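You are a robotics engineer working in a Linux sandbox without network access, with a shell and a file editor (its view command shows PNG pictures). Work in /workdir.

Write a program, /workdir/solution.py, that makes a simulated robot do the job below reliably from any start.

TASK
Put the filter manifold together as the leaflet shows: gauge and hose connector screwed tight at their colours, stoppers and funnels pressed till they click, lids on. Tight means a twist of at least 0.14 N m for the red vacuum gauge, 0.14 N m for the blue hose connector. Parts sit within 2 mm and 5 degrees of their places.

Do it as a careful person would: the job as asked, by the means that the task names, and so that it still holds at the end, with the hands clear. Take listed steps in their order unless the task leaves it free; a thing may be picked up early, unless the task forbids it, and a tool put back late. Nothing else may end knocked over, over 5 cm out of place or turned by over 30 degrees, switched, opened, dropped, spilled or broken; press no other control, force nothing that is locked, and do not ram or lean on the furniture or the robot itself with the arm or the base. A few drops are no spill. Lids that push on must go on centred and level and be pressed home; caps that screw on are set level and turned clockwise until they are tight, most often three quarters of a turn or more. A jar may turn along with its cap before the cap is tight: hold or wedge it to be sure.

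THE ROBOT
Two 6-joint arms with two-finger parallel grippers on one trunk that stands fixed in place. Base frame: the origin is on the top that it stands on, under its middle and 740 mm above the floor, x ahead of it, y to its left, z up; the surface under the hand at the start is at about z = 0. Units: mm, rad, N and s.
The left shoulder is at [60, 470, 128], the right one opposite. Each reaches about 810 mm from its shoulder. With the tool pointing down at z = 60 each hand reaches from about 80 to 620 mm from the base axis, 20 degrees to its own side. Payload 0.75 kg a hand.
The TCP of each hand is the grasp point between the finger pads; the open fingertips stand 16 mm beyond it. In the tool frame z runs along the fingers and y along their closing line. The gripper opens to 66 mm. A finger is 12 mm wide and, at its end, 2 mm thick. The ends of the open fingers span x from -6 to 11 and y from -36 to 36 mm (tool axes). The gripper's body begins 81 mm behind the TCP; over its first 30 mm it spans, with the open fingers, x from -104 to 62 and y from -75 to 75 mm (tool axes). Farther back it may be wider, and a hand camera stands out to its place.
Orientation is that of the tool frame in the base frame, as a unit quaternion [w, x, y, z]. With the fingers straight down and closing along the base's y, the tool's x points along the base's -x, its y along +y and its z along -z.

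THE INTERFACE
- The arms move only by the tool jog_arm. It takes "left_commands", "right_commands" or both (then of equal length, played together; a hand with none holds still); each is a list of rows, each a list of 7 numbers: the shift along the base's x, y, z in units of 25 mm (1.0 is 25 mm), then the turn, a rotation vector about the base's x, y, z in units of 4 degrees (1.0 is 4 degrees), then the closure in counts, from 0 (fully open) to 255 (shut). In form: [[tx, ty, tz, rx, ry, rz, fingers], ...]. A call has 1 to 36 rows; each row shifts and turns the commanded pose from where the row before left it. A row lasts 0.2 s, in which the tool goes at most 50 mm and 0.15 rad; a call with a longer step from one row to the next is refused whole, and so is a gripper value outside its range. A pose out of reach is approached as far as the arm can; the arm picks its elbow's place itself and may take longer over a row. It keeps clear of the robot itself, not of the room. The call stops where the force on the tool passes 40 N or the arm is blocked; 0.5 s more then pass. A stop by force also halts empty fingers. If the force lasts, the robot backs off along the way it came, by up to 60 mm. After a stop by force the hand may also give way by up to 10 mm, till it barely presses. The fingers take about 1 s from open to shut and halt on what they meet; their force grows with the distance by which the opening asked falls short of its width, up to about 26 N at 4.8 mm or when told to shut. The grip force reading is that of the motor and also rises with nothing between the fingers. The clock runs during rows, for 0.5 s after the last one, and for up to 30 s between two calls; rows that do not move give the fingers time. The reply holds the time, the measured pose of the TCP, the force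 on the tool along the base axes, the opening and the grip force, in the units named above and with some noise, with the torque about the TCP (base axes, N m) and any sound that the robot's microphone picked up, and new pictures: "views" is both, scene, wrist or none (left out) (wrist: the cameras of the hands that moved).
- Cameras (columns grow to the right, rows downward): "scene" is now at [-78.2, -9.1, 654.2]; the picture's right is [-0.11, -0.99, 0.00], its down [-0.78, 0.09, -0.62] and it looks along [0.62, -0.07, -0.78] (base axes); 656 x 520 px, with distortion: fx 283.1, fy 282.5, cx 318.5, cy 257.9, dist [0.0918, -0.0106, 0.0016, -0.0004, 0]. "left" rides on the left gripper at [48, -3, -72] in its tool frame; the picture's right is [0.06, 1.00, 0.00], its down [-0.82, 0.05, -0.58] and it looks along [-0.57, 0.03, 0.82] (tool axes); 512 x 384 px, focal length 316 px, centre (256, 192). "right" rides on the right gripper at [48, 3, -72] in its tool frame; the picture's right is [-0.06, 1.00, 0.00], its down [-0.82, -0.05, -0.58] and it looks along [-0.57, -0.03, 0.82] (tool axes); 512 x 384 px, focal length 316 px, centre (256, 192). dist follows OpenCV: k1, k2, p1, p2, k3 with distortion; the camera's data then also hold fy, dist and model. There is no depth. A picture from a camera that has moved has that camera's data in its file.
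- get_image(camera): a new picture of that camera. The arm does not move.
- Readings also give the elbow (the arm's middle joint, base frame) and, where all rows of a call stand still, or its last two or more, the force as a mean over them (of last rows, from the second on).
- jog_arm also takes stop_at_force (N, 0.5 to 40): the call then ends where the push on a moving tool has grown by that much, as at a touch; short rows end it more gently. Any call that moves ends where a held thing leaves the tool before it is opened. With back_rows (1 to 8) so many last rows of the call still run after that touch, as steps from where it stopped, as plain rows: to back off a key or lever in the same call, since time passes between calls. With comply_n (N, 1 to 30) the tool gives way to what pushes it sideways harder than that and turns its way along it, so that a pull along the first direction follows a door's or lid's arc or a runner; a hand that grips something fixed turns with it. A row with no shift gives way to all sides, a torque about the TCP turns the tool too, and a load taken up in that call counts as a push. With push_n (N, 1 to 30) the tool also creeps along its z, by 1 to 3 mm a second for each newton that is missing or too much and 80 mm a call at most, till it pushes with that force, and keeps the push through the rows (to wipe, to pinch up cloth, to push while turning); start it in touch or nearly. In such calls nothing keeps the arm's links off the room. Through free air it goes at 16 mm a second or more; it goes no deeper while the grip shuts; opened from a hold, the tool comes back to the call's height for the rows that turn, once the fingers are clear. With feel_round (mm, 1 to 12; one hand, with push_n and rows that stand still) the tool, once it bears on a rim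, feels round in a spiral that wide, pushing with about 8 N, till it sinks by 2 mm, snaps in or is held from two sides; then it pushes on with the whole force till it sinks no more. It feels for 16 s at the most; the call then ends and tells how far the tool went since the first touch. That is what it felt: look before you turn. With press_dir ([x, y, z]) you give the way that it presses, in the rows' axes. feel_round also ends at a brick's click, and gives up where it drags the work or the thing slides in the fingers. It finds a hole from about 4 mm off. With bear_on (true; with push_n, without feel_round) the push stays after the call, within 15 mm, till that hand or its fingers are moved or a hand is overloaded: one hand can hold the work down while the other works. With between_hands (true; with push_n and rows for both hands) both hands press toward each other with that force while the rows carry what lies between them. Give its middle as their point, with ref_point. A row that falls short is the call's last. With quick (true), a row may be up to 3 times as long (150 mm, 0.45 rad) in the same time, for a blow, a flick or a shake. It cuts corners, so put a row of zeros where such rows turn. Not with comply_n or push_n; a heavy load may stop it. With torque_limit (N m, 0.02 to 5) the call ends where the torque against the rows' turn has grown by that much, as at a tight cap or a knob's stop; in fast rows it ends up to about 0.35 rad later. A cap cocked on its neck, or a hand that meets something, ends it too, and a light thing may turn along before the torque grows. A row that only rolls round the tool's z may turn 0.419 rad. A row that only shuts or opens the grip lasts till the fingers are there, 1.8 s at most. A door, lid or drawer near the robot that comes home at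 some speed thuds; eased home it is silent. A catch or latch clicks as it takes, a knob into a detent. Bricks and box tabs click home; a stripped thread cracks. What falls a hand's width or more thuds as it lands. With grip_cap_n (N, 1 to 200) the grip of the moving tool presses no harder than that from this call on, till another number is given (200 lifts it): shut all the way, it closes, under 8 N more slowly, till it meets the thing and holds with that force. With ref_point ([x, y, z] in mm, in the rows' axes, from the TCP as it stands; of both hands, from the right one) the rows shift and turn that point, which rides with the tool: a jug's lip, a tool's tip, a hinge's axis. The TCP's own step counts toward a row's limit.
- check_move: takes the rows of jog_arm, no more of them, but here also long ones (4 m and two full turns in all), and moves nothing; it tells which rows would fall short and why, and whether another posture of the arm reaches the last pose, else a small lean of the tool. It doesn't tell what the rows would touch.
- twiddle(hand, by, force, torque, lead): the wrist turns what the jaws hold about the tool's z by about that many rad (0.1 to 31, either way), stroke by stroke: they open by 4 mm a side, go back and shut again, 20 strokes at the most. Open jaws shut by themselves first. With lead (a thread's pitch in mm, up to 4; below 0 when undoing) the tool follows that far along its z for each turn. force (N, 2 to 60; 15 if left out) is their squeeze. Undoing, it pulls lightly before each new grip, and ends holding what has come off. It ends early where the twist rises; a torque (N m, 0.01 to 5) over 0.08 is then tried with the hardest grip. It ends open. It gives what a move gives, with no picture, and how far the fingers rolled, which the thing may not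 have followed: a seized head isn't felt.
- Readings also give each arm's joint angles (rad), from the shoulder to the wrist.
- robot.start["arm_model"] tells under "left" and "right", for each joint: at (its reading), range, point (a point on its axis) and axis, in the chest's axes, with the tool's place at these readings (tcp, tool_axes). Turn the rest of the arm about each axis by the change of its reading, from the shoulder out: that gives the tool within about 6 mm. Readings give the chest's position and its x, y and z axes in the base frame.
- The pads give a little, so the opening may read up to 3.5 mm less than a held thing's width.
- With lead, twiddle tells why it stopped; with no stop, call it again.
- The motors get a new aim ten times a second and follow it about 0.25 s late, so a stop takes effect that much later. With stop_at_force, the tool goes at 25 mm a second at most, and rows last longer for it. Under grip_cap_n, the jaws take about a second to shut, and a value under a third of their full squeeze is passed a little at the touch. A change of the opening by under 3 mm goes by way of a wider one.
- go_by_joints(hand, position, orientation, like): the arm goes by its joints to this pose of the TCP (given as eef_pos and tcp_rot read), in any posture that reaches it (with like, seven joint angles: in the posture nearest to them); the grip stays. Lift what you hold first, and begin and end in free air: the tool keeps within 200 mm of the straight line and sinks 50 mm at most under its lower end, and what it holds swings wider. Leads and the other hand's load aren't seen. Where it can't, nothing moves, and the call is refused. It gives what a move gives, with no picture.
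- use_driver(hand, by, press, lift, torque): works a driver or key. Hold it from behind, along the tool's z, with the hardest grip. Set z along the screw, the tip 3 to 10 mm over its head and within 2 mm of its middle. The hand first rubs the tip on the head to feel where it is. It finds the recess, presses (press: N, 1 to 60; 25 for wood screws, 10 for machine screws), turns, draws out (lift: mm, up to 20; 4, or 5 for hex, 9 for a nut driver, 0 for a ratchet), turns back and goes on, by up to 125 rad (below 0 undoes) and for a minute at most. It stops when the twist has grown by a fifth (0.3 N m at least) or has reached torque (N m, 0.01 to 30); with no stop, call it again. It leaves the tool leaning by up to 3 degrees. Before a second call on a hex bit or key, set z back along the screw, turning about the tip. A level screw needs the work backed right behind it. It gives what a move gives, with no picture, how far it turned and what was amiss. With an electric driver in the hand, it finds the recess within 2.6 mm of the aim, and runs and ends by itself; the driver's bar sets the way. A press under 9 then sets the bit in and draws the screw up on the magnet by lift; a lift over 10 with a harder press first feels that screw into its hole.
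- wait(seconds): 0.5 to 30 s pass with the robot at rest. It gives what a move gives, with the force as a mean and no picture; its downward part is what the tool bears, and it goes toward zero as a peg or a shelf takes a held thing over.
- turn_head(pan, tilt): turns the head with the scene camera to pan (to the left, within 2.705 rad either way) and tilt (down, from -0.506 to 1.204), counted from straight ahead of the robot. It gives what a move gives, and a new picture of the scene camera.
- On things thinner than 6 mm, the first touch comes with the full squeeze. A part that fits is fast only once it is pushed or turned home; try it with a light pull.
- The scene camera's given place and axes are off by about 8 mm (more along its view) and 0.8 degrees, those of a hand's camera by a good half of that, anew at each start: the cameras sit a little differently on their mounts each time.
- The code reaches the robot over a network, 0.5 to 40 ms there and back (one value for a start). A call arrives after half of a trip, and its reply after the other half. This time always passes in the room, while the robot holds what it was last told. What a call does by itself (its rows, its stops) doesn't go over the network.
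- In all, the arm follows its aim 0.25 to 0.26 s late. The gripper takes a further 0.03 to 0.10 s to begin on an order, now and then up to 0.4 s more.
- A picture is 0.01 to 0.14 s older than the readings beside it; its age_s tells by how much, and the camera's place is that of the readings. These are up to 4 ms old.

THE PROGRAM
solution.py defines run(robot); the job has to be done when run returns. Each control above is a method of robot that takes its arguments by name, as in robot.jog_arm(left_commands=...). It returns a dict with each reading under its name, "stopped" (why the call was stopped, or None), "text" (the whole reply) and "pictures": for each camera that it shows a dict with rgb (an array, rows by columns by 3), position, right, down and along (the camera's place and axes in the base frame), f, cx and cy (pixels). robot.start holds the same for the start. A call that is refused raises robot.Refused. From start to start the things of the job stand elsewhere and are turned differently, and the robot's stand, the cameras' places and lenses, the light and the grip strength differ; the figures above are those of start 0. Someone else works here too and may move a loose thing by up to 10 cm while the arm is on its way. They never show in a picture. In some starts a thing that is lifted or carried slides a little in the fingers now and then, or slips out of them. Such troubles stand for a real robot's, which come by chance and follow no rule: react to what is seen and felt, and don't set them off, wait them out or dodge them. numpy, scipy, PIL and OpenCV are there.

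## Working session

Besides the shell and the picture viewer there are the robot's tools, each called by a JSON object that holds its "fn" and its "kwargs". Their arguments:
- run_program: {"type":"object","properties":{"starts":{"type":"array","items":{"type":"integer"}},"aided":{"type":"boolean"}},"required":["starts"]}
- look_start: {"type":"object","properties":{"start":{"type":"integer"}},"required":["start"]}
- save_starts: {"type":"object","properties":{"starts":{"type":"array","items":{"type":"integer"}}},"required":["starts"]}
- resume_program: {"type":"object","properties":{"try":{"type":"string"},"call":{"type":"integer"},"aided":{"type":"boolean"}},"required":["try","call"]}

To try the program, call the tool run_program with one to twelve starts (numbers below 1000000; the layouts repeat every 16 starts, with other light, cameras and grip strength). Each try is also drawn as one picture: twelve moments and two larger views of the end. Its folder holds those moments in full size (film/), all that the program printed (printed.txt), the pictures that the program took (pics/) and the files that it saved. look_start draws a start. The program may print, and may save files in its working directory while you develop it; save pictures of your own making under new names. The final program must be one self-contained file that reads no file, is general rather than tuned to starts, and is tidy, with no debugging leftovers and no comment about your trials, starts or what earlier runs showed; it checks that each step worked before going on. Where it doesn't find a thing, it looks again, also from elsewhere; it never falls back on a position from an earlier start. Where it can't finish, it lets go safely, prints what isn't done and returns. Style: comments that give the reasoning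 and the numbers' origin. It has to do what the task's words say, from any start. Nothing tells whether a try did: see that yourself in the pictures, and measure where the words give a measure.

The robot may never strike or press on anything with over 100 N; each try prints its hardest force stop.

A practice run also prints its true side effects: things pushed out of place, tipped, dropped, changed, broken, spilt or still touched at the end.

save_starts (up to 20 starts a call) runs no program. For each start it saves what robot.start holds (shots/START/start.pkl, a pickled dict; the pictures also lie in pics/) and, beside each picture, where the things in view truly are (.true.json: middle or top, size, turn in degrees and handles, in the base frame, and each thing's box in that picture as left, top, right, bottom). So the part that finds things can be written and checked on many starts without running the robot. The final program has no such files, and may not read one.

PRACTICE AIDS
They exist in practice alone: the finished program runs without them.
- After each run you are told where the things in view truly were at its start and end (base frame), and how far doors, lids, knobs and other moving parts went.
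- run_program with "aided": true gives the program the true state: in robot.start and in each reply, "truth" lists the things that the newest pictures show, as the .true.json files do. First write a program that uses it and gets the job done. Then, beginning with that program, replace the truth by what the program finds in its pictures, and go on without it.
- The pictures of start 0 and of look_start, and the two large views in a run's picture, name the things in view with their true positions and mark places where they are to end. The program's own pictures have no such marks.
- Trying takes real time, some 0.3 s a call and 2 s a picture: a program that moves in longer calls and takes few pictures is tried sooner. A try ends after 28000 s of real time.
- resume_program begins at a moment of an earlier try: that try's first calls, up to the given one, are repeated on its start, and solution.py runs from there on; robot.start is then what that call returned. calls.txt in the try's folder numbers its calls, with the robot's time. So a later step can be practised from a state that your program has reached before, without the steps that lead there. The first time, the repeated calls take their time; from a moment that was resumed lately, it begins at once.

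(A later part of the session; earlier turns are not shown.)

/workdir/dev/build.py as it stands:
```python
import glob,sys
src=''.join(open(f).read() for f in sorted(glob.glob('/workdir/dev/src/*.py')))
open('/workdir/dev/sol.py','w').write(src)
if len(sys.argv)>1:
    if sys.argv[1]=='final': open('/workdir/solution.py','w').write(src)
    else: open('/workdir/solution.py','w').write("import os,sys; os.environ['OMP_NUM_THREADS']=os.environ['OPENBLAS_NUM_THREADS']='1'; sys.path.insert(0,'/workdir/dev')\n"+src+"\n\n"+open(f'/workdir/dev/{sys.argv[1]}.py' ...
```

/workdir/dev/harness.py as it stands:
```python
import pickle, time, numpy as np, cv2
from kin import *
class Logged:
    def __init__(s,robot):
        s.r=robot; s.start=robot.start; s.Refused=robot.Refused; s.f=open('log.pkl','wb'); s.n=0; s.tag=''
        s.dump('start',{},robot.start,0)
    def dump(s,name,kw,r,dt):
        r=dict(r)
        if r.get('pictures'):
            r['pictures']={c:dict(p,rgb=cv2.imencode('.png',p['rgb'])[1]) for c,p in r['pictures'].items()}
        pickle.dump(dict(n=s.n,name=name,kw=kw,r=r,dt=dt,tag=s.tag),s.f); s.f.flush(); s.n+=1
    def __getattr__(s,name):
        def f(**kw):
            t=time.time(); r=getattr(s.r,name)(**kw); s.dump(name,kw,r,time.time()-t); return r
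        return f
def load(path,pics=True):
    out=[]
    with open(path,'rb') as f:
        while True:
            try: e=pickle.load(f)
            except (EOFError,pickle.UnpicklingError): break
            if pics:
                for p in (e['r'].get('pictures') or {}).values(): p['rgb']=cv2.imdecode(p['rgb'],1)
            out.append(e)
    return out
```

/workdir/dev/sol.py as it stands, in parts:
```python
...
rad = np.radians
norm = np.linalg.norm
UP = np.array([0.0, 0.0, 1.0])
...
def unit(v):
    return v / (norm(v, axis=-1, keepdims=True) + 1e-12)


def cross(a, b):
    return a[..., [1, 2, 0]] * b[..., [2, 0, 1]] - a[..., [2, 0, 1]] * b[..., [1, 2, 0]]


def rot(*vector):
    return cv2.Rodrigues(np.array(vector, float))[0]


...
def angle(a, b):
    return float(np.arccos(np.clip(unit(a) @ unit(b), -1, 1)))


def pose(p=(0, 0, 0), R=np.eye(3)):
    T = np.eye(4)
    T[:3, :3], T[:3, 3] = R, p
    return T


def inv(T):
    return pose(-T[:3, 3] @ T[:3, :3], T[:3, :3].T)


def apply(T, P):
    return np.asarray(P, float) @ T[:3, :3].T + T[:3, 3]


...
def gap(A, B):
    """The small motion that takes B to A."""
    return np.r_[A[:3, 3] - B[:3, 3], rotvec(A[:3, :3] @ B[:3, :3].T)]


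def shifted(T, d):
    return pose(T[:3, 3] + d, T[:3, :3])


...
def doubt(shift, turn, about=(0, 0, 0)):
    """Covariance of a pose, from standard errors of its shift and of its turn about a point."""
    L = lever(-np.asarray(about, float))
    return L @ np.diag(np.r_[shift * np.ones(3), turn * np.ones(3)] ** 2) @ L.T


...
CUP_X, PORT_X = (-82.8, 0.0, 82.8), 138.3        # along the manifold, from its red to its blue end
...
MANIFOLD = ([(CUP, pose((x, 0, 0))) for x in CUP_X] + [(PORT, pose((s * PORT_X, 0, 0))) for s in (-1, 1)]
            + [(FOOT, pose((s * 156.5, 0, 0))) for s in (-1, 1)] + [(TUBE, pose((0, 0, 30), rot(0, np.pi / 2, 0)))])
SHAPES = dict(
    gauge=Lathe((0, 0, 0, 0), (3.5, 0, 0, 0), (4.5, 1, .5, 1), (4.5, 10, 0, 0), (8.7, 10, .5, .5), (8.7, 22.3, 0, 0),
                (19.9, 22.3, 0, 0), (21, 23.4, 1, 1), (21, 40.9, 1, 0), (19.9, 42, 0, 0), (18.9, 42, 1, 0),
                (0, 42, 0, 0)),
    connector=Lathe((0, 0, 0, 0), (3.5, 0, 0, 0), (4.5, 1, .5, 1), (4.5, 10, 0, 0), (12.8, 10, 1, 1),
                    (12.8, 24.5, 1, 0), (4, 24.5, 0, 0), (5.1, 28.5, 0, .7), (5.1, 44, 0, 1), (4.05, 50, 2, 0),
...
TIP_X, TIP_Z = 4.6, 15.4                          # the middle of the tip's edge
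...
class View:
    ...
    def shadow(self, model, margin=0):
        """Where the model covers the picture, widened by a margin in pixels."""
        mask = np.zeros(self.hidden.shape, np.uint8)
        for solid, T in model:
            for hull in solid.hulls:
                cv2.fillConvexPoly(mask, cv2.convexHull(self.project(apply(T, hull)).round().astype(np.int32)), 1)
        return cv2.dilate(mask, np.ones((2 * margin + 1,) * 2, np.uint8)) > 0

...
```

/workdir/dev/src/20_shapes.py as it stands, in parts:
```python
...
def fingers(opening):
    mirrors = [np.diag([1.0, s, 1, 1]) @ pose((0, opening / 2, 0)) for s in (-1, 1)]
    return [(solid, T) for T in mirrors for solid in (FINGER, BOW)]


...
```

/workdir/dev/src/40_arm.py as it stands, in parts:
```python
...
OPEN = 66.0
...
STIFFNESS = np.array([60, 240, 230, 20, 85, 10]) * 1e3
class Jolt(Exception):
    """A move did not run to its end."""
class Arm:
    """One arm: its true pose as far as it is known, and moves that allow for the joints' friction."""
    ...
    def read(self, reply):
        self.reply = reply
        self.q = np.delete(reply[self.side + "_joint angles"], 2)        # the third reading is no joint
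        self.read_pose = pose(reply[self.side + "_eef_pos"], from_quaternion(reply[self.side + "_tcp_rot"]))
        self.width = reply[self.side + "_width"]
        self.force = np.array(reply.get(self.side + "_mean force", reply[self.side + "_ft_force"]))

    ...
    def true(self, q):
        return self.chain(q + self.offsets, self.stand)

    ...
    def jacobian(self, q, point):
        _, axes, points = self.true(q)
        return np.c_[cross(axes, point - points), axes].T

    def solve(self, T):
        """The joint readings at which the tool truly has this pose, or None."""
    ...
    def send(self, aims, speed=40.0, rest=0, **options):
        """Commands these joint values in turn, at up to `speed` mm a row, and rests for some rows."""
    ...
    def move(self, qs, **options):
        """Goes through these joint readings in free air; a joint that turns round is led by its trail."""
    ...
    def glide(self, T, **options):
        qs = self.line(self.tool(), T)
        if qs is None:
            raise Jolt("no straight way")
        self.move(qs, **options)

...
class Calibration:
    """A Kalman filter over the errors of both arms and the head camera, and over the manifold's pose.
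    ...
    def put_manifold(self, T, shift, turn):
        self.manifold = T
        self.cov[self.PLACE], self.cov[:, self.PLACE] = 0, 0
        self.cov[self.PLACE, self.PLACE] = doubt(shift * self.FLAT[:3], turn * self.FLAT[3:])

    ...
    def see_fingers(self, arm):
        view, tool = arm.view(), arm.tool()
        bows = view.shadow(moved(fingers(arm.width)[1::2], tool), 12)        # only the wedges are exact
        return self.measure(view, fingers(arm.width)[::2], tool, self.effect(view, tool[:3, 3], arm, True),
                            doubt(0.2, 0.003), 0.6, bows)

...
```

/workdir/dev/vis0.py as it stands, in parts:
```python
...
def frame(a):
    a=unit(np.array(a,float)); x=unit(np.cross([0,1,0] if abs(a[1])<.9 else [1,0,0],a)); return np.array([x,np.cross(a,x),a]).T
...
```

View /workdir/tmp/a.png

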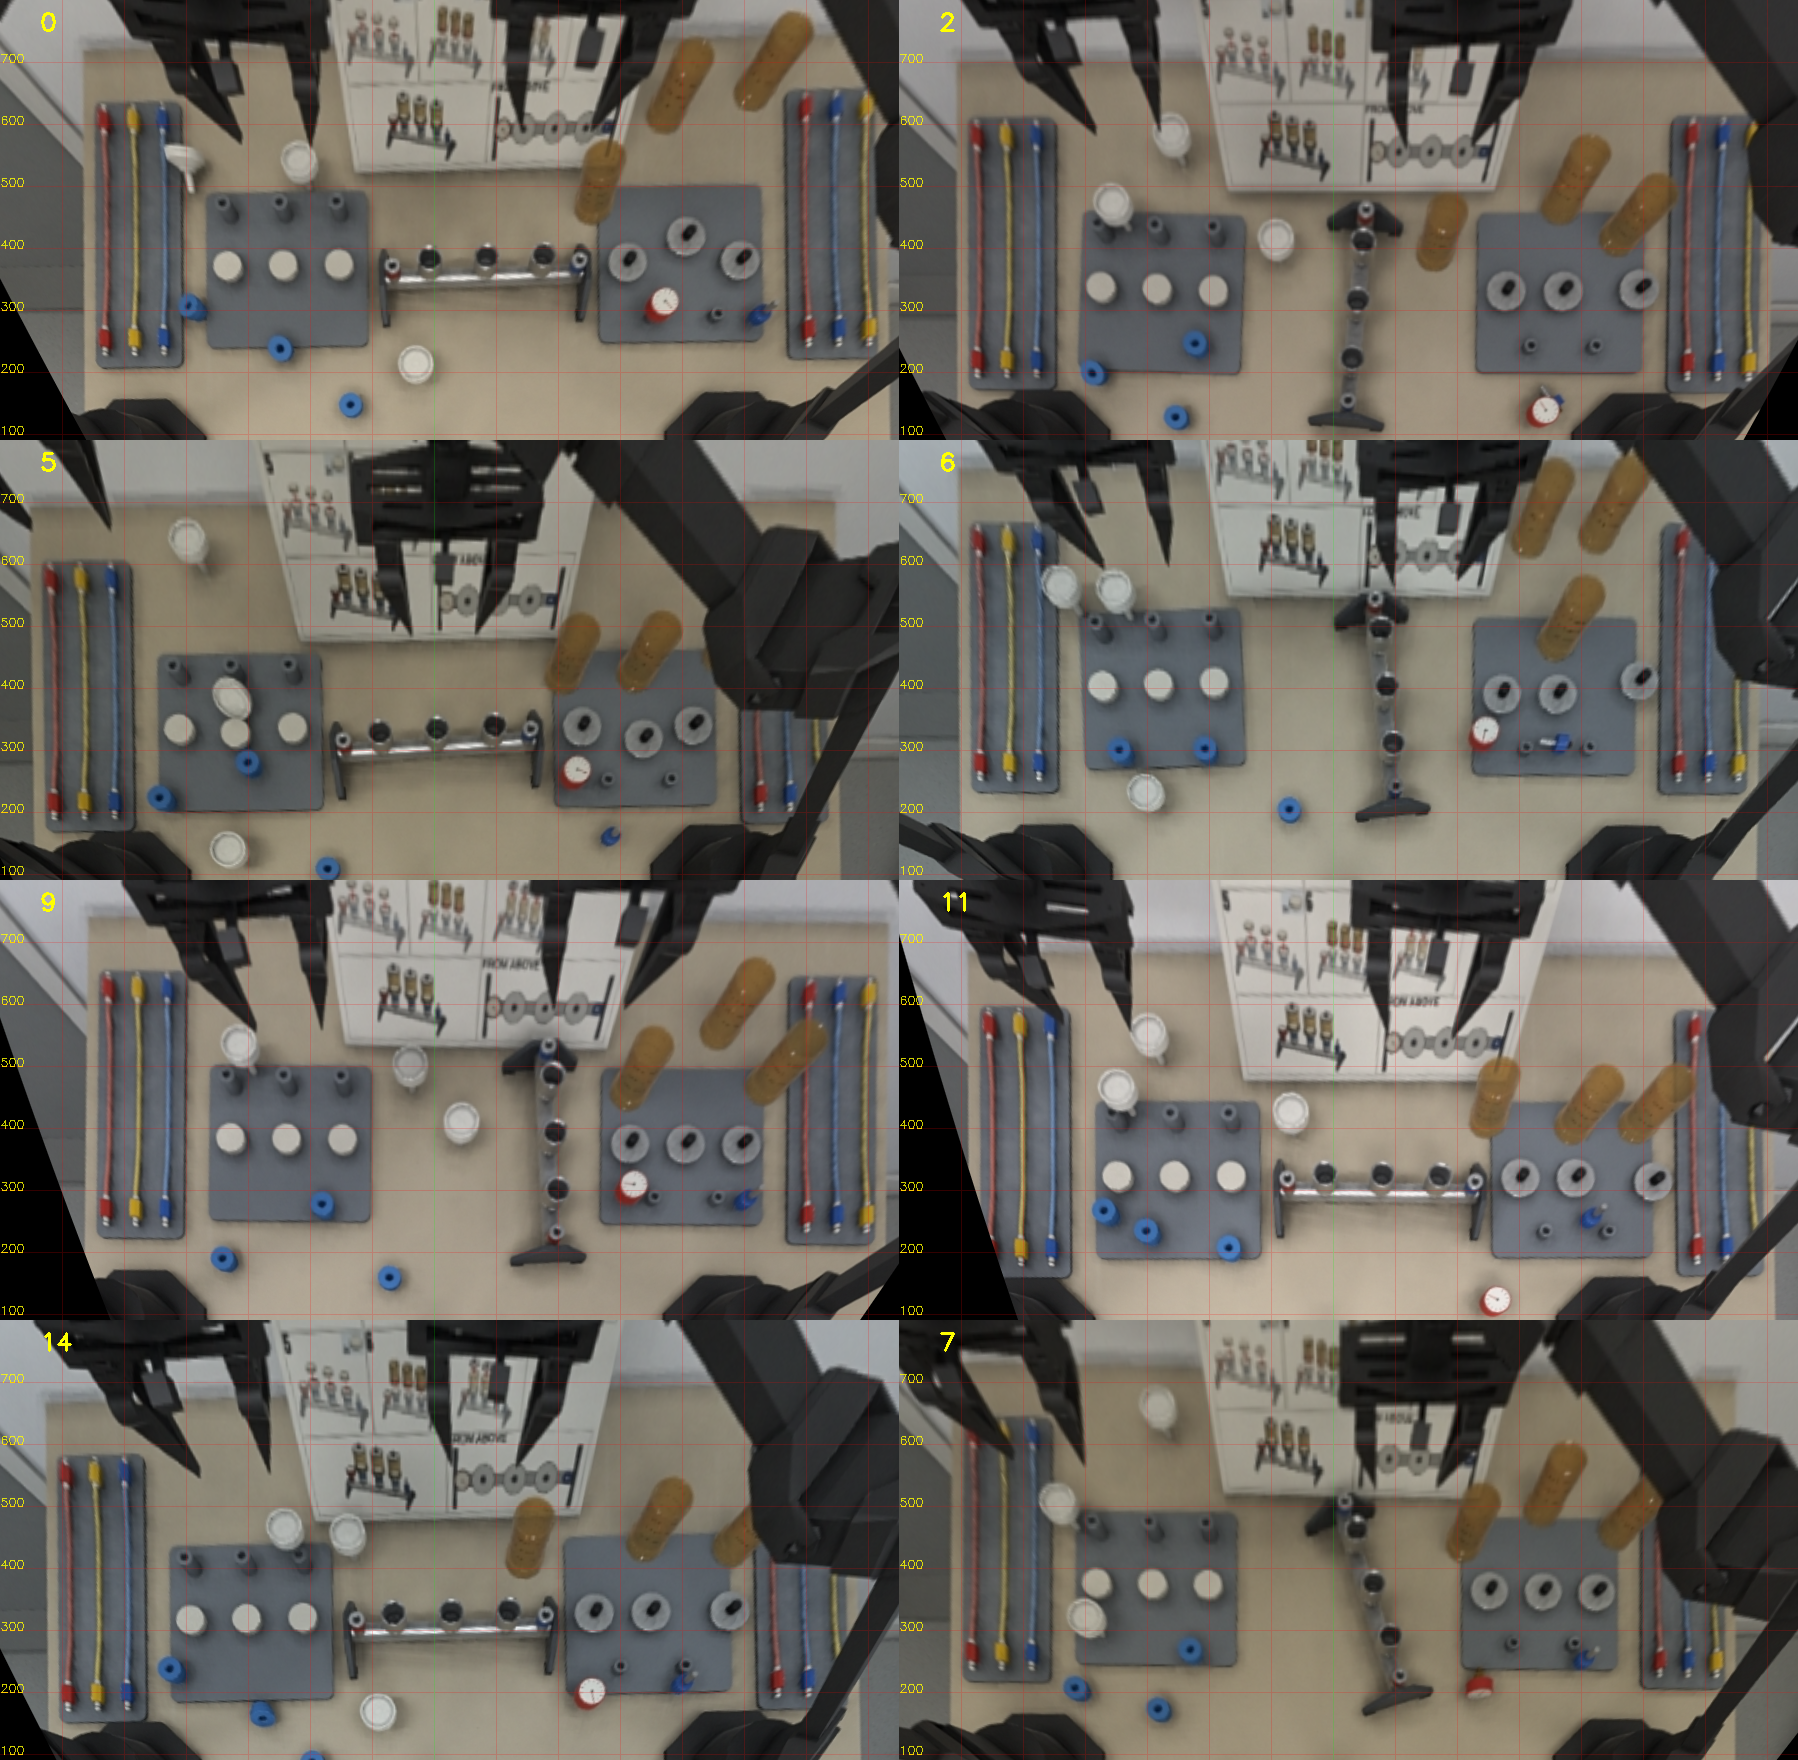

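```bash
cd /workdir/dev/src; cat > 50_plan.py <<'E'
# ---------------------------------------------------------------- parts, room and reach

# height: where on its axis a part is gripped; depth: how far the fingertips go past that point;
# width: its diameter there; bulk: cylinders (radius, from z, to z) that hold it.
Kind = namedtuple("Kind", "height depth width bulk")
KINDS = dict(
    gauge=Kind(33, 6, 42, [(9, 0, 22), (21, 22, 42)]),
    connector=Kind(18, 5, 25.6, [(5, 0, 50), (13, 10, 25)]),
    stopper=Kind(22, 5, 36, [(15, 0, 15), (18, 15, 25)]),
    base=Kind(45, 6, 52, [(5, 0, 25), (18, 25, 34), (26, 34, 50.5)]),
    frit=Kind(7, 3, 44, [(22, 0, 9)]),
    funnel=Kind(66, 6, 57.6, [(30, 0, 78)]),
    lid=Kind(18.5, 5, 15.8, [(30, 0, 9.5), (8, 9, 25)]))
# Height of each part's bottom over the table when it is home.
SEAT = dict(gauge=52, connector=52, stopper=60.4, base=60.4, frit=106.4, funnel=99, lid=171)

DOWN = np.diag([-1.0, 1, -1])                     # the tool's axes with the fingers straight down
# Balls (x, y, z, radius) that hold a finger, and the hand with its camera and housing.
FINGER_BALLS = np.array([(0, 1, 15, .6), (4.6, 1, 15, .6), (9.2, 1, 15, .6), (0, 3.5, 6, 3), (9, 3.5, 6, 3),
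                         (-2, 6, -4, 4.5), (9, 6, -4, 4.5), (-5, 10, -17, 7), (10, 10, -17, 7), (-11, 15, -36, 11),
                         (13, 15, -36, 11), (-13, 17, -56, 14), (18, 17, -54, 14)])
HAND_BALLS = np.array([(x, y, -99, 20) for x in (-11, 11) for y in (-60, -30, 0, 30, 60)]
                      + [(52, 0, -82, 15), (35, 0, -85, 9), (-84, 0, -120, 33), (-50, 0, -125, 20),
                         (0, 0, -130, 34), (0, 0, -165, 40), (0, 0, -200, 45)])


class Part:
    """A loose or fitted part. Its pose is in the base frame, or in the manifold's once it is fitted."""

    def __init__(self, kind, T, cov):
        self.kind, self.pose, self.cov = kind, T, cov

    def model(self, T=None):
        return [(SHAPES[self.kind], self.pose if T is None else T)]

    def middle(self):
        return apply(self.pose, KINDS[self.kind].height * UP)

    def lean(self):
        return angle(self.pose[:3, 2], UP)


def levelled(T):
    """The same pose of a round thing, turned about its axis so that its y axis is level."""
    y = unit(cross(UP, T[:3, 2] + 1e-6))
    return pose(T[:3, 3], np.c_[cross(y, T[:3, 2]), y, T[:3, 2]])


def hand_axes(turn, tilt):
    """The tool's axes with the fingers tilted from straight down toward the compass direction `turn`."""
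    return rot(0, 0, turn) @ rot(0, -tilt, 0) @ DOWN


def hold(kind, turn, tilt):
    """The tool's pose in the frame of a part that it grips."""
    R, k = hand_axes(turn, tilt), KINDS[kind]
    return pose(k.height * UP - R @ (TIP_X, 0, TIP_Z - k.depth), R)


def backed(T, distance):
    return T @ pose(-distance * UP)


def cylinders(T, bulk):
    """Rows of (middle, axis, radius, half length)."""
    return [np.r_[apply(T, (a + b) / 2 * UP), T[:3, 2], r, (b - a) / 2] for r, a, b in bulk]


def distances(points, solids):
    """From each point to the nearest of these cylinders; below zero inside one."""
    d = points[:, None] - solids[:, :3]
    along = (d * solids[:, 3:6]).sum(2)
    out = np.sqrt(np.maximum((d * d).sum(2) - along ** 2, 0)) - solids[:, 6]
    along = abs(along) - solids[:, 7]
    return (np.hypot(out.clip(0), along.clip(0)) + np.maximum(out, along).clip(max=0)).min(1)


def clearance(arm, q, opening, solids, load=None):
    """The least distance from the hand, the forearm and the load (a part in the tool frame) to the solids."""
    T, _, joints = arm.true(q)
    finger = FINGER_BALLS + (0, opening / 2, 0, 0)
    balls = np.r_[finger, finger * (1, -1, 1, 1), HAND_BALLS]
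    if load is not None:
        rim = apply(load.pose, SHAPES[load.kind].points[::3])
        balls = np.r_[balls, np.c_[rim, np.zeros(len(rim))]]
    points = np.r_[apply(T, balls[:, :3]), np.linspace(joints[3], joints[2], 6)[1:4]]
    return (distances(points, solids) - np.r_[balls[:, 3], 35, 35, 35]).min()


def strain(q):
    """How awkward a posture is: a stretched arm sags, and a straight or far-rolled wrist has no room to correct."""
    def over(x):
        return max(x, 0) ** 2
    return (over((0.95 - q[2]) / 0.3) + over((q[2] - 2.7) / 0.2) + over((0.65 - q[4]) / 0.2) + over((q[4] - 1.9) / 0.15)
            + over((abs(q[5]) - 2.4) / 0.3) + 0.6 * q[3] ** 2 + 0.03 * q[5] ** 2)


def best_of(options, penalty):
    """Of (cost, item) pairs, the one with the least cost plus penalty. Penalties are slow, so few are reckoned."""
    best = (np.inf, None)
    for cost, item in sorted(options, key=lambda o: o[0]):
        if cost >= best[0]:
            break
        best = min(best, (cost + penalty(item), item), key=lambda o: o[0])
    return best


def crowding(room, enough=8.0, least=1.5):
    return np.inf if room < least else 6 * (max(enough - room, 0) / (enough - least)) ** 2


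E
cat > 60_job.py <<'E'
# ---------------------------------------------------------------- the job

class Trouble(Exception):
    """A step did not work."""


TURNS = rad(np.arange(0, 360, 15))


class Job:
    def __init__(self, robot):
        self.robot = robot
        self.arms = [Arm(robot, side) for side in ("left", "right")]
        self.calibration = Calibration(self.arms)
        self.loose, self.fitted, self.furniture = [], {}, []
        self.load = None                          # the part in the hand, with its pose in the tool frame
        self.busy = None                          # the arm that is out of its parking place

    # ---- getting about

    def solids(self, but=None):
        rows = cylinders(pose(), [(3000, -100, 0), (60, 0, 40), (30, 0, 700)])      # table, and the head's pole
        for arm in self.arms:
            rows += cylinders(pose(arm.shoulder * (1, 1, 0)), [(105, 0, 25), (65, 0, 160)])
        M = self.calibration.manifold
        if M is not None:
            for x in CUP_X:
                rows += cylinders(M @ pose((x, 0, 0)), [(18, 30, 75)])
            along = M @ pose(R=rot(0, np.pi / 2, 0))
            rows += cylinders(shifted(along, 30 * UP), [(12.5, -150, 150)])
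            rows += cylinders(shifted(along, -10 * UP), [(63, -161, -152), (63, 152, 161)])
            for x in (-PORT_X, PORT_X):
                rows += cylinders(M @ pose((x, 0, 0)), [(11, 30, 62)])
        for part in self.loose:
            rows += cylinders(part.pose, KINDS[part.kind].bulk) * (part is not but)
        for part in self.fitted.values():
            rows += cylinders(M @ part.pose, KINDS[part.kind].bulk) * (part is not but)
        return np.array(rows + self.furniture)

    def raised(self, arm, q, height):
        """The posture q lifted to a height, and drawn in toward the shoulder as far as reach demands."""
        T = arm.true(q)[0]
        inward = unit((arm.shoulder - T[:3, 3]) * (1, 1, 0))
        for pull in (0, 20, 45, 80, 120, -30, -70):
            up = arm.solve(shifted(T, max(height - T[2, 3], 0) * UP + pull * inward))
            if up is not None and abs(up - q).max() < 1.2:
                return up
        return q

    def travel(self, arm, q, **options):
        """Goes to a posture by the lowest way that keeps clear of everything known."""
        if self.busy not in (None, arm):
            self.park(self.busy)
        self.busy = arm
        solids = self.solids()

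        def room(posture):
            return clearance(arm, posture, arm.width, solids, self.load)
        # Under way the arm sags and cuts corners, hence 22 mm; at either end it may be as near as it has to.
        ends = [(arm.true(end)[0][:3, 3], room(end) - 1) for end in (arm.q, q)]
        best = (-np.inf, None)
        for height in (0, 90, 130, 170, 210, 260, 310):
            corners = [arm.q, self.raised(arm, arm.q, height), self.raised(arm, q, height), q]
            way = [p for a, b in zip(corners, corners[1:]) if abs(b - a).max() > 1e-6
                   for p in np.linspace(a, b, int(max(abs(b - a) / (.06, .06, .09, .12, .12, .13))) + 2)[1:]] or [q]
            spare = min(room(p) - min(22, *[r + 0.3 * norm(arm.true(p)[0][:3, 3] - end) for end, r in ends])
                        for p in way)
            best = max(best, (spare, way), key=lambda b: b[0])
            if spare >= 0:
                break
        note("travel", arm.side, "height", height, "spare %.0f" % best[0])
        arm.move(best[1], **options)

    def park(self, arm):
        """Folds the arm away to its own side, out of the head camera's view and the other arm's way."""
        bearing = arm.sign * rad(35)
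        T = pose(arm.shoulder + rot(0, 0, bearing) @ (290, 0, 100), hand_axes(bearing, 0))
        self.busy = None
        self.travel(arm, arm.solve(T))
        self.busy = None

    def look_from(self, arm, point, distance, turn=0.0, tilt=0.0):
        """Moves the camera to see a point between the fingers, as near to this turn and tilt as it can."""
        bearing = np.arctan2(*(point - arm.shoulder)[1::-1])
        sight = apply(arm.mount, distance * unit(np.array([0, -0.15, 1])))
        options, solids = [], self.solids()
        for a, b in itertools.product(rad(np.arange(-120, 121, 20)), rad(np.arange(-30, 51, 10))):
            R = hand_axes(bearing + a, b)
            q = arm.solve(pose(point - R @ sight, R))
            if q is not None:
                options.append((strain(q) + ((a - turn) / 0.5) ** 2 + ((b - tilt) / 0.2) ** 2, q))
        cost, q = best_of(options, lambda q: crowding(clearance(arm, q, arm.width, solids, self.load), 30, 15))
        if q is None:
            return None
        self.travel(arm, q, rest=2, views="wrist")
        return arm.view()

    # ---- measuring

    def assembly(self, but=None):
        return MANIFOLD + [s for part in self.fitted.values() if part is not but for s in part.model()]

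    def hidden(self, arm, view, point, but=None):
        """What the fingers, the load and the loose parts hide of a thing at this point."""
        eye = view.pose[:3, 3]
        front = [s for p in self.loose if p is not but and norm(p.middle() - eye) < norm(point - eye)
                 and (p.middle() - eye) @ view.pose[:3, 2] > 50 for s in p.model()]
        if self.load is not None:
            front += self.load.model(arm.tool() @ self.load.pose)
        return view.hidden | view.shadow(front, 4)

    def see_manifold(self, arm):
        view = arm.view()
        view.hidden = self.hidden(arm, view, self.calibration.manifold[:3, 3])
        before = self.calibration.manifold
        fit = self.calibration.see_manifold(view, self.assembly(), arm)
        note("manifold", fit and "q %.2f n %d" % fit[2:], fit and gap(fit.pose, before) * DEG)
        if fit:
            # The fit was made from the camera's pose as it was known before this picture.
            return arm.tool() @ arm.mount @ inv(view.pose) @ fit.pose

    def calibrate(self, arm):
        """Pictures of the manifold from different sides show the joints' zero errors and the camera's mount."""
        fingers_seen = manifold_seen = 0
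        for along, distance, turn, tilt in ((0, 300, 0, 0), (-70, 250, 70, 10), (70, 250, -70, 10), (0, 230, 0, 35),
                                            (-90, 220, -30, -15), (90, 220, 30, -15), (0, 260, 40, 25)):
            point = apply(self.calibration.manifold, (along, 0, 40))
            if self.look_from(arm, point, distance, rad(turn), rad(tilt)):
                if fingers_seen < 2:
                    fingers_seen += bool(self.calibration.see_fingers(arm))
                manifold_seen += self.see_manifold(arm) is not None
        note("calibrated", arm.side, fingers_seen, manifold_seen, arm.offsets * 1e3)
        return fingers_seen > 0 and manifold_seen >= 4

    def see_part(self, arm, part, shift=1.0, turn=0.015):
        """Refines a loose part's pose, which may have changed by so much since it was last seen."""
        view = arm.view()
        cov = part.cov + doubt(shift, turn, part.middle() - part.pose[:3, 3])
        fit = view.fit(part.model(pose()), part.pose, cov, self.hidden(arm, view, part.middle(), part))
        note("part", part.kind, "q %.2f n %d" % fit[2:], gap(fit.pose, part.pose) * DEG, "at", fit.pose[:3, 3])
        if fit.quality > 0.45:
            part.pose, part.cov = fit.pose, fit.cov
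        return fit.quality > 0.45

    def see_load(self, arm, shift=1.5, turn=0.06):
        """Measures how the part sits in the fingers. It can slide and swing along them, but hardly across."""
        view, tool, load = arm.view(), arm.tool(), self.load
        turned = np.kron(np.eye(2), tool[:3, :3])
        cov = turned @ doubt(shift * np.array([1, .4, 1]), turn * np.array([.5, 1, .5]),
                             load.middle() - load.pose[:3, 3]) @ turned.T
        fit = view.fit(load.model(pose()), tool @ load.pose, cov)
        before = load.middle(), load.pose[:3, 2]
        if fit.quality > 0.4:
            load.pose = inv(tool) @ fit.pose
        note("load", "q %.2f n %d" % fit[2:], "mid", load.middle(), load.middle() - before[0], "axis",
             load.pose[:3, 2] * 57.3, "w", arm.width)
        return fit.quality > 0.4

    # ---- picking and placing

    def pick_options(self, arm, part, tilt):
        """The least cost of gripping a loose part with this tilt, and the tool's pose for it in the part's frame."""
        opening, solids, options = min(KINDS[part.kind].width + 14, OPEN), self.solids(part), []
        for turn in TURNS:
            T = levelled(part.pose) @ hold(part.kind, turn, tilt)
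            qs = [arm.solve(P) for P in (T, backed(T, 45), shifted(T, 30 * UP))]
            if all(q is not None for q in qs) and np.ptp(qs, axis=0).max() < 0.6:
                options.append((max(map(strain, qs)), (T, qs)))
        cost, best = best_of(options, lambda o: crowding(min(clearance(arm, q, opening, solids) for q in o[1])))
        return cost, best and inv(part.pose) @ best[0]

    def place_options(self, arm, kind, held, seat, but=None):
        """The least cost of bringing a part, held at this pose in the tool frame, down onto a seat; and the
        seat turned to suit."""
        opening, solids, options = min(KINDS[kind].width + 12, OPEN), self.solids(but), []
        for turn in TURNS:
            turned = seat @ pose(R=rot(0, 0, turn))
            T = turned @ inv(held)
            qs = [arm.solve(P) for P in (T, shifted(T, 40 * UP), backed(T, 40))]
            if all(q is not None for q in qs) and np.ptp(qs, axis=0).max() < 0.6:
                options.append((max(map(strain, qs)), (turned, qs)))
        cost, best = best_of(options, lambda o: crowding(min(clearance(arm, q, opening, solids) for q in o[1]), 6, -3))
        return cost, best and best[0]

    def settle(self, arm, T, within=0.8, tries=3, **options):
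        for _ in range(tries):
            arm.glide(T, speed=20, rest=1, **options)
            miss = gap(T, arm.tool())
            if norm(miss[:2]) < within and abs(miss[2]) < 2 * within:
                break
        note("settle", _, miss * DEG)

    def pick(self, arm, part, tilt):
        kind = KINDS[part.kind]
        cost, grip = self.pick_options(arm, part, tilt)
        note("pick", part.kind, arm.side, "tilt %.0f cost %.1f" % (np.degrees(tilt), cost))
        arm.closure = int(255 * (1 - min(kind.width + 14, OPEN) / OPEN))
        self.travel(arm, arm.solve(backed(part.pose @ grip, 45)), rest=2, views="wrist")
        if not self.see_part(arm, part, 1.5, 0.03):
            raise Trouble("the %s is not where it was" % part.kind)
        arm.glide(backed(part.pose @ grip, 18), speed=20, rest=2, views="wrist")
        self.see_part(arm, part)
        self.settle(arm, backed(part.pose @ grip, 6), 1.5, 2)
        self.settle(arm, part.pose @ grip)
        arm.grip(0)
        arm.send([], rest=2)
        note("gripped", arm.width)
        self.loose.remove(part)
        self.load = Part(part.kind, inv(grip), None)
        arm.glide(shifted(arm.tool(), 30 * UP), speed=12, rest=2, views="wrist")
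        self.see_load(arm, 2, 0.1)

    def lean(self, arm, T, force, rest=2, **options):
        """Commands pose T, and on top of that what the soft joints need to press straight down with a force."""
        q = arm.solve(T)
        if q is None:
            raise Jolt("out of reach")
        J = arm.jacobian(q, apply(T, (TIP_X, 0, 10)))
        way = np.linalg.solve(J, np.r_[-UP, 0, 0, 0])
        lead = np.where(abs(way) < 2e-4, arm.aim - arm.q, np.where(way > 0, *arm.trail))
        arm.heading = np.zeros(6)
        arm.send([q + lead - force * J[2] / STIFFNESS], speed=4, rest=rest, **options)


E
cd ..; cat > phys1.py <<'E'
# ---- physics tests
import time
from harness import Logged
np.set_printoptions(precision=1,suppress=True,linewidth=170)
DEG=np.array([1,1,1,57.3,57.3,57.3]); LOG=open('notes.txt','w'); RB=[None]
def note(*a): print(RB[0].n-1,*a,file=LOG,flush=True)
NAMES={'red vacuum gauge':('gauge',21),'blue hose connector':('connector',25),'blue stopper':('stopper',12.5),'filter base':('base',25.25),'glass frit':('frit',4.5),'filter funnel':('funnel',39),'funnel lid':('lid',12.5)}
def truth_parts(T):
    for t in T:
        if t['name'] in NAMES:
            k,h=NAMES[t['name']]; R=rot(0,0,rad(t['yaw']))@rot(rad(t.get('tilt',0)),0,0); yield Part(k,pose(np.array(t['centre'])-R[:,2]*h,R),doubt(3,.04,R[:,2]*h))
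def setup(robot):
    rb=RB[0]=Logged(robot); J=Job(rb); T=robot.start['truth']; m=[t for t in T if t['name']=='steel manifold'][0]
    J.calibration.put_manifold(pose([*m['centre'][:2],0],rot(0,0,rad(m['yaw']))),1,.01); J.loose=list(truth_parts(T))
    for a in J.arms: J.park(a)
    return J
def sounds(a): return [l for l in a.reply['text'].split('\n') if not l.startswith(('left','right_','chest','clock','head',"right joints"))]
def state(J,a,seat,tag):
    d=gap(a.tool()@J.load.pose,seat)*DEG; note(tag,d,'F',a.force,'w',a.width,sounds(a))
def hover(J,a,seat):
    cost,seat=J.place_options(a,J.load.kind,J.load.pose,J.calibration.manifold@seat); note('place cost',cost); seat=inv(J.calibration.manifold)@seat
    J.travel(a,a.solve(shifted(J.calibration.manifold@seat@inv(J.load.pose),50*UP)),rest=2,views='wrist')
    J.see_load(a); M=J.see_manifold(a); M=J.calibration.manifold if M is None else M
    a.glide(shifted(M@seat@inv(J.load.pose),32*UP),speed=20,rest=2,views='wrist'); J.see_load(a); M2=J.see_manifold(a)
    return (M if M2 is None else M2)@seat
def insert(J,a,kind,x,entry,forces):
    local=pose((x,0,SEAT[kind])); seat=hover(J,a,local); goal=seat@inv(J.load.pose)
    J.settle(a,shifted(goal,(entry+8)*UP),1,2); J.settle(a,shifted(goal,(entry+2)*UP),.6,3); state(J,a,seat,'over')
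    for h in np.arange(entry-1,-4,-3.):
        J.lean(a,shifted(goal,h*UP),0); state(J,a,seat,f'h{h:.0f}')
        if gap(a.tool(),goal)[2]>h+3.5: break
    for F in forces:
        J.lean(a,shifted(goal,gap(a.tool(),goal)[2]*UP),F,rest=3); state(J,a,seat,f'F{F}')
    J.see_load(a); state(J,a,seat,'seen'); J.lean(a,a.tool(),1); state(J,a,seat,'eased')
    return local,seat
def release(J,a,kind,x,local):
    a.grip(KINDS[kind].width+12); a.send([],rest=1); J.load=None; note('released',sounds(a))
    a.glide(backed(a.tool(),45),speed=12,rest=2,views='wrist'); M=J.see_manifold(a); M=J.calibration.manifold if M is None else M
    p=Part(kind,M@local,doubt(2,.05)); J.see_part(a,p); note('rel',(inv(M)@p.pose)[:3,3],(inv(M)@p.pose)[:3,2]*57.3,[(t.kind,t.pose[:3,3],round(t.lean()*57.3)) for t in truth_parts(a.reply['truth']) if norm(t.pose[:2,3]-p.pose[:2,3])<30])
    J.fitted[kind,x]=Part(kind,pose((x,0,(inv(M)@p.pose)[2,3])),None); return p
def fetch(J,a,part,seat):
    J.look_from(a,part.middle(),190); J.see_part(a,part,2,.03)
    opts=[(J.pick_options(a,part,t)[0]+J.place_options(a,part.kind,inv(hold(part.kind,0,t)),seat)[0]+(t/.35)**2,t) for t in rad([0,10,20,30,40])]; note([(round(c,1),round(t*57.3)) for c,t in opts])
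    J.pick(a,part,min(opts)[1])
def nearest(J,kind,p): return min((t for t in J.loose if t.kind==kind),key=lambda t:norm(t.middle()-p)+300*t.lean())
def run(robot):
    J=setup(robot); L,R=J.arms; M=J.calibration.manifold; key=tuple(M[:2,3].round().astype(int))
    if key in((290,-24),(267,-24)):
        J.calibrate(R); J.calibrate(L); x=0.
        for kind,a,entry,forces in(('stopper',L,15,(3,6,10,15,20,25,30)),('base',L,25,(3,6,10)),('frit',L,5,(2,)),('funnel',R,12,(3,6,10,15,20,25,30)),('lid',R,6,(3,6,10))):
            fetch(J,a,nearest(J,kind,np.array([300,250*a.sign,0])),J.calibration.manifold@pose((x,0,SEAT[kind])))
            if kind in('lid','funnel'): robot_pics=RB[0].get_image(camera='scene')
            local,seat=insert(J,a,kind,x,entry,forces); release(J,a,kind,x,local)
    else:
        J.calibrate(R); a=R
        kind,x,p=('connector',PORT_X,(281,-430,6)) if key==(330,-30) else ('gauge',-PORT_X,(300,-310,6))
        J.look_from(a,np.array(p)+20.*UP,160); part=[t for t in truth_parts(a.reply['truth']) if t.kind==kind][0]; J.loose=[t for t in J.loose if t.kind!=kind]+[part]
        fetch(J,a,part,J.calibration.manifold@pose((x,0,SEAT[kind]))); local,seat=insert(J,a,kind,x,10,(2,4))
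        for by in(-1.5,3,6,6,10):
            r=RB[0].twiddle(hand=a.side,by=by,force=15,torque=0.18,lead=1.5*np.sign(by)); a.read(r); a.aim=a.q.copy(); note('twiddle',by,gap(a.tool()@J.load.pose,seat)*DEG,a.width,sounds(a),r['clock'])
            RB[0].get_image(camera=a.side)
        release(J,a,kind,x,local)
    print(open('notes.txt').read()[-200:])
E
sed -i 's/doubt(0.2, 0.003), 0.6, bows/doubt(0.2, 0.003), 0.85, bows/' src/40_arm.py; python build.py phys1; python -c "import ast;ast.parse(open('/workdir/solution.py').read())"
```

```text
(no output)
```

{"fn": "run_program", "kwargs": {"starts": [15,8,9], "aided": true}}

```text
start 15: the program crashed; ended at 108 s after 43 calls; force stops 1, the hardest at 40 N; side effects: fm manifold is still touched; fm stopper1 is still touched; picture: runs/008_start15/film.png
truly, at the start (base frame, mm): steel manifold middle [290.0, -24.0, 38.0], turned -88.0 degrees; filter base middle [414.0, 402.0, 31.0], turned -10.0 degrees; glass frit middle [317.0, 373.0, 17.0], turned -90.0 degrees; funnel lid middle [317.0, -257.0, 19.0], turned -90.0 degrees; filter base middle [105.0, 245.0, 25.0], turned -121.0 degrees; glass frit middle [317.0, 285.0, 17.0], turned -90.0 degrees; funnel lid middle [317.0, -345.0, 19.0], turned -90.0 degrees; filter base middle [165.0, 32.0, 25.0], turned 53.0 degrees; glass frit middle [317.0, 197.0, 17.0], turned -90.0 degrees; funnel lid middle [317.0, -433.0, 19.0], turned -90.0 degrees; blue stopper middle [232.0, 373.0, 19.0], turned -90.0 degrees; filter funnel middle [421.0, -132.0, 39.0], turned -101.0 degrees; blue stopper middle [246.0, 192.0, 19.0], turned 117.0 degrees; filter funnel middle [443.0, -346.0, 45.0], turned -46.0 degrees; blue stopper middle [113.0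, 116.0, 13.0], turned -51.0 degrees; filter funnel middle [551.0, -445.0, 39.0], turned -38.0 degrees
truly, at the end (base frame, mm): steel manifold middle [290.0, -24.0, 38.0], turned -88.0 degrees; glass frit middle [317.0, 373.0, 17.0], turned -90.0 degrees; funnel lid middle [317.0, -257.0, 19.0], turned -90.0 degrees; filter base middle [105.0, 245.0, 25.0], turned -121.0 degrees; glass frit middle [317.0, 285.0, 17.0], turned -90.0 degrees; funnel lid middle [317.0, -345.0, 19.0], turned -90.0 degrees; filter base middle [165.0, 32.0, 25.0], turned 53.0 degrees; glass frit middle [317.0, 197.0, 17.0], turned -90.0 degrees; funnel lid middle [317.0, -433.0, 19.0], turned -90.0 degrees; blue stopper middle [232.0, 373.0, 19.0], turned -90.0 degrees; filter funnel middle [421.0, -132.0, 39.0], turned -101.0 degrees; blue stopper middle [290.0, -24.0, 74.0], turned 105.0 degrees; filter funnel middle [443.0, -346.0, 45.0], turned -46.0 degrees; blue stopper middle [113.0, 116.0, 13.0], turned -51.0 degrees; filter funnel middle [551.0, -445.0, 39.0], turned -38.0 degrees; red vacuum gauge middle [233.0, -237.0, 27.0], turned 57.0 degrees
Traceback (most recent call last):
  File "solution.py", line 993, in run
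    local,seat=insert(J,a,kind,x,entry,forces); release(J,a,kind,x,local)
               ~~~~~~^^^^^^^^^^^^^^^^^^^^^^^^^
  File "solution.py", line 973, in insert
    J.lean(a,shifted(goal,gap(a.tool(),goal)[2]*UP),F,rest=3); state(J,a,seat,f'F{F}')
    ~~~~~~^^^^^^^^^^^^^^^^^^^^^^^^^^^^^^^^^^^^^^^^^^^^^^^^^^^
  File "solution.py", line 936, in lean
    arm.send([q + lead - force * J[2] / STIFFNESS], speed=4, rest=rest, **options)
    ~~~~~~~~^^^^^^^^^^^^^^^^^^^^^^^^^^^^^^^^^^^^^^^^^^^^^^^^^^^^^^^^^^^^^^^^^^^^^^
  File "solution.py", line 499, in send
    raise Jolt(self.reply["stopped"] or "out of reach")
<run_path>.Jolt: stopped in row 5 (left hand): the force on the tool passed its limit at 40 N (the readings are from after the stop); the commanded pose is now the measured one

start 8: the program crashed; ended at 45 s after 10 calls; force stops 0; side effects: none; picture: runs/008_start8/film.png
truly, at the start (base frame, mm): steel manifold middle [330.0, -30.0, 38.0], turned -90.0 degrees; filter base middle [429.0, 406.0, 31.0], turned -179.0 degrees; glass frit middle [367.0, 373.0, 17.0], turned -90.0 degrees; funnel lid middle [367.0, -257.0, 19.0], turned -90.0 degrees; filter base middle [441.0, -82.0, 25.0], turned 15.0 degrees; glass frit middle [367.0, 285.0, 17.0], turned -90.0 degrees; funnel lid middle [367.0, -345.0, 19.0], turned -90.0 degrees; filter base middle [443.0, 234.0, 31.0], turned -171.0 degrees; glass frit middle [367.0, 197.0, 17.0], turned -90.0 degrees; funnel lid middle [367.0, -433.0, 19.0], turned -90.0 degrees; blue stopper middle [232.0, 346.0, 15.0], turned -83.0 degrees; filter funnel middle [465.0, -189.0, 42.0], turned -41.0 degrees; blue stopper middle [250.0, 261.0, 19.0], turned 118.0 degrees; filter funnel middle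 [591.0, -342.0, 39.0], turned 152.0 degrees; blue stopper middle [194.0, 93.0, 13.0], turned -138.0 degrees; filter funnel middle [487.0, -483.0, 42.0], turned 82.0 degrees
truly, at the end (base frame, mm): steel manifold middle [330.0, -30.0, 38.0], turned -90.0 degrees; filter base middle [429.0, 406.0, 31.0], turned -179.0 degrees; glass frit middle [367.0, 373.0, 17.0], turned -90.0 degrees; funnel lid middle [367.0, -257.0, 19.0], turned -90.0 degrees; filter base middle [441.0, -82.0, 25.0], turned 15.0 degrees; glass frit middle [367.0, 285.0, 17.0], turned -90.0 degrees; funnel lid middle [367.0, -345.0, 19.0], turned -90.0 degrees; filter base middle [443.0, 234.0, 31.0], turned -171.0 degrees; glass frit middle [367.0, 197.0, 17.0], turned -90.0 degrees; funnel lid middle [367.0, -433.0, 19.0], turned -90.0 degrees; blue stopper middle [232.0, 346.0, 15.0], turned -83.0 degrees; filter funnel middle [465.0, -189.0, 42.0], turned -41.0 degrees; blue stopper middle [250.0, 261.0, 19.0], turned 118.0 degrees; filter funnel middle [591.0, -342.0, 39.0], turned 152.0 degrees; blue stopper middle [194.0, 93.0, 13.0], turned -138.0 degrees; filter funnel middle [487.0, -483.0, 42.0], turned 82.0 degrees
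Traceback (most recent call last):
  File "solution.py", line 997, in run
    J.look_from(a,np.array(p)+20.*UP,160); part=[t for t in truth_parts(a.reply['truth']) if t.kind==kind][0]; J.loose=[t for t in J.loose if t.kind!=kind]+[part]
                                                ~~~~~~~~~~~~~~~~~~~~~~~~~~~~~~~~~~~~~~~~~~~~~~~~~~~~~~~~~~^^^
IndexError: list index out of range

start 9: the program crashed; ended at 42 s after 10 calls; force stops 0; side effects: none; picture: runs/008_start9/film.png
truly, at the start (base frame, mm): steel manifold middle [340.0, -172.0, 38.0], turned 3.0 degrees; filter base middle [460.0, 39.0, 25.0], turned 165.0 degrees; glass frit middle [367.0, 323.0, 17.0], turned -90.0 degrees; funnel lid middle [367.0, -307.0, 19.0], turned -90.0 degrees; filter base middle [482.0, 293.0, 31.0], turned 39.0 degrees; glass frit middle [367.0, 235.0, 17.0], turned -90.0 degrees; funnel lid middle [367.0, -395.0, 19.0], turned -90.0 degrees; filter base middle [374.0, -39.0, 25.0], turned 45.0 degrees; glass frit middle [367.0, 147.0, 17.0], turned -90.0 degrees; funnel lid middle [367.0, -483.0, 19.0], turned -90.0 degrees; blue stopper middle [176.0, 332.0, 13.0], turned 35.0 degrees; filter funnel middle [455.0, -307.0, 45.0], turned -90.0 degrees; blue stopper middle [259.0, 175.0, 19.0], turned 6.0 degrees; filter funnel middle [560.0, -454.0, 39.0], turned -145.0 degrees; blue stopper middle [149.0, 70.0, 13.0], turned 67.0 degrees; filter funnel middle [466.0, -523.0, 45.0], turned -104.0 degrees
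truly, at the end (base frame, mm): steel manifold middle [340.0, -172.0, 38.0], turned 3.0 degrees; filter base middle [460.0, 39.0, 25.0], turned 165.0 degrees; glass frit middle [367.0, 323.0, 17.0], turned -90.0 degrees; funnel lid middle [367.0, -307.0, 19.0], turned -90.0 degrees; filter base middle [482.0, 293.0, 31.0], turned 39.0 degrees; glass frit middle [367.0, 235.0, 17.0], turned -90.0 degrees; funnel lid middle [367.0, -395.0, 19.0], turned -90.0 degrees; filter base middle [374.0, -39.0, 25.0], turned 45.0 degrees; glass frit middle [367.0, 147.0, 17.0], turned -90.0 degrees; funnel lid middle [367.0, -483.0, 19.0], turned -90.0 degrees; blue stopper middle [176.0, 332.0, 13.0], turned 35.0 degrees; filter funnel middle [455.0, -307.0, 45.0], turned -90.0 degrees; blue stopper middle [259.0, 175.0, 19.0], turned 6.0 degrees; filter funnel middle [560.0, -454.0, 39.0], turned -145.0 degrees; blue stopper middle [149.0, 70.0, 13.0], turned 67.0 degrees; filter funnel middle [466.0, -523.0, 45.0], turned -104.0 degrees
Traceback (most recent call last):
  File "solution.py", line 997, in run
    J.look_from(a,np.array(p)+20.*UP,160); part=[t for t in truth_parts(a.reply['truth']) if t.kind==kind][0]; J.loose=[t for t in J.loose if t.kind!=kind]+[part]
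                                                ~~~~~~~~~~~~~~~~~~~~~~~~~~~~~~~~~~~~~~~~~~~~~~~~~~~~~~~~~~^^^
IndexError: list index out of range
```

```bash
cd /workdir; grep -v "travel\|^[0-9]* manifold q" runs/008_start15/notes.txt | cut -c1-210; grep -c . runs/008_start15/notes.txt; grep "manifold" runs/008_start15/notes.txt | tail -4;  python dev/show.py tmp/a.png 3 1.1 - 008_start15:18-40 008_start8:10
```

```text
9 calibrated right 2 7 [  2.6  -5.8  13.    9.1 -37.3   3.4]
17 calibrated left 2 7 [ 20.5   4.4   2.6 -67.  -15.   60.2]
18 part stopper q 0.86 n 84 [ 1.8  2.  -0.5  0.3 -0.5 -1. ] at [247.8 194.    6. ]
18 [(np.float64(0.3), 0), (np.float64(0.3), 10), (np.float64(1.1), 20), (np.float64(2.5), 30), (np.float64(4.7), 40)]
18 pick stopper left tilt 10 cost 0.0
19 part stopper q 0.83 n 120 [-0.9  0.1  0.8 -0.1  0.4  0.6] at [246.8 194.1   6.8]
20 part stopper q 0.82 n 147 [-0.2 -0.1  0.3 -0.5  0.4  0. ] at [246.7 193.9   7.1]
21 settle 0 [ 0.  -0.2  0.4 -0.4  0.2  0.4]
22 settle 0 [ 0.4 -0.6  0.3 -0.  -0.1  0.2]
24 gripped 33.4
25 load q 0.68 n 134 mid [ 3.2 -0.   9.4] [-1.4 -0.  -1. ] axis [-10.1  -0.2 -56.4] w 33.4
25 place cost 0.0015396765929557507
26 load q 0.69 n 134 mid [ 3.2 -0.   9.5] [ 0.  -0.   0.1] axis [-10.   -0.4 -56.4] w 33.4
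27 load q 0.67 n 134 mid [ 3.2 -0.   9.5] [-0. -0. -0.] axis [-10.1  -0.2 -56.4] w 33.4
28 settle 0 [-0.  -0.8  0.6 -0.1 -0.2 -0.1]
31 settle 2 [ 0.6 -1.   5.8 -0.3 -0.1 -0.4]
31 over [-0.7  1.1 11.2  0.3  0.1  0.4] F [-0.4  2.   3.2] w 33.4 []
32 h14 [-1.   1.  11.   0.4  0.   0.2] F [ 0.7 -0.6  3. ] w 33.4 []
33 h11 [-0.9  0.1  8.8  0.2 -0.   0.1] F [ 1.4 -2.   3.5] w 33.4 []
34 h8 [-1.3 -0.4  5.6  0.3  0.1 -0.3] F [ 1.6 -2.6  3.6] w 33.4 []
35 h5 [-0.9  0.1  2.6  0.2  0.3 -0.1] F [ 1.4 -3.4  4.9] w 33.4 []
36 h2 [-0.6  0.2  2.   0.2  0.3  0.1] F [ 1.  -3.  11.7] w 33.4 ['heard: snap']
37 h-1 [-0.4 -0.   1.9 -0.3  0.  -0.1] F [ 1.2 -4.  15. ] w 33.3 []
38 F3 [-0.4 -0.1  1.9 -0.3  0.  -0.1] F [-1.7  0.8 10.5] w 33.3 []
39 F6 [-0.3 -0.1  1.8 -0.4 -0.   0.1] F [ 1.5 -6.2 16.5] w 33.3 []
40 F10 [-0.3 -0.2  1.7 -0.4 -0.   0.1] F [ 1.  -5.  17.9] w 33.3 []
41 F15 [-0.4 -0.1  1.6 -0.3 -0.2  0.2] F [ 3.3 -8.1 23.8] w 33.3 []
42 F20 [-0.4 -0.1  1.5 -0.3 -0.2  0.1] F [ 3.6 -9.  27.2] w 33.3 []
64
16 manifold q 0.71 n 348 [-0.9  1.3  0.2  0.1  0.  -0. ]
17 manifold q 0.81 n 354 [-0.1 -0.  -0.1  0.1  0.1 -0.1]
26 manifold q 0.66 n 138 [-0.2  0.2 -0.1 -0.1 -0.  -0.1]
27 manifold q 0.68 n 150 [-0.2  0.2  0.1 -0.1 -0.1  0.1]
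```

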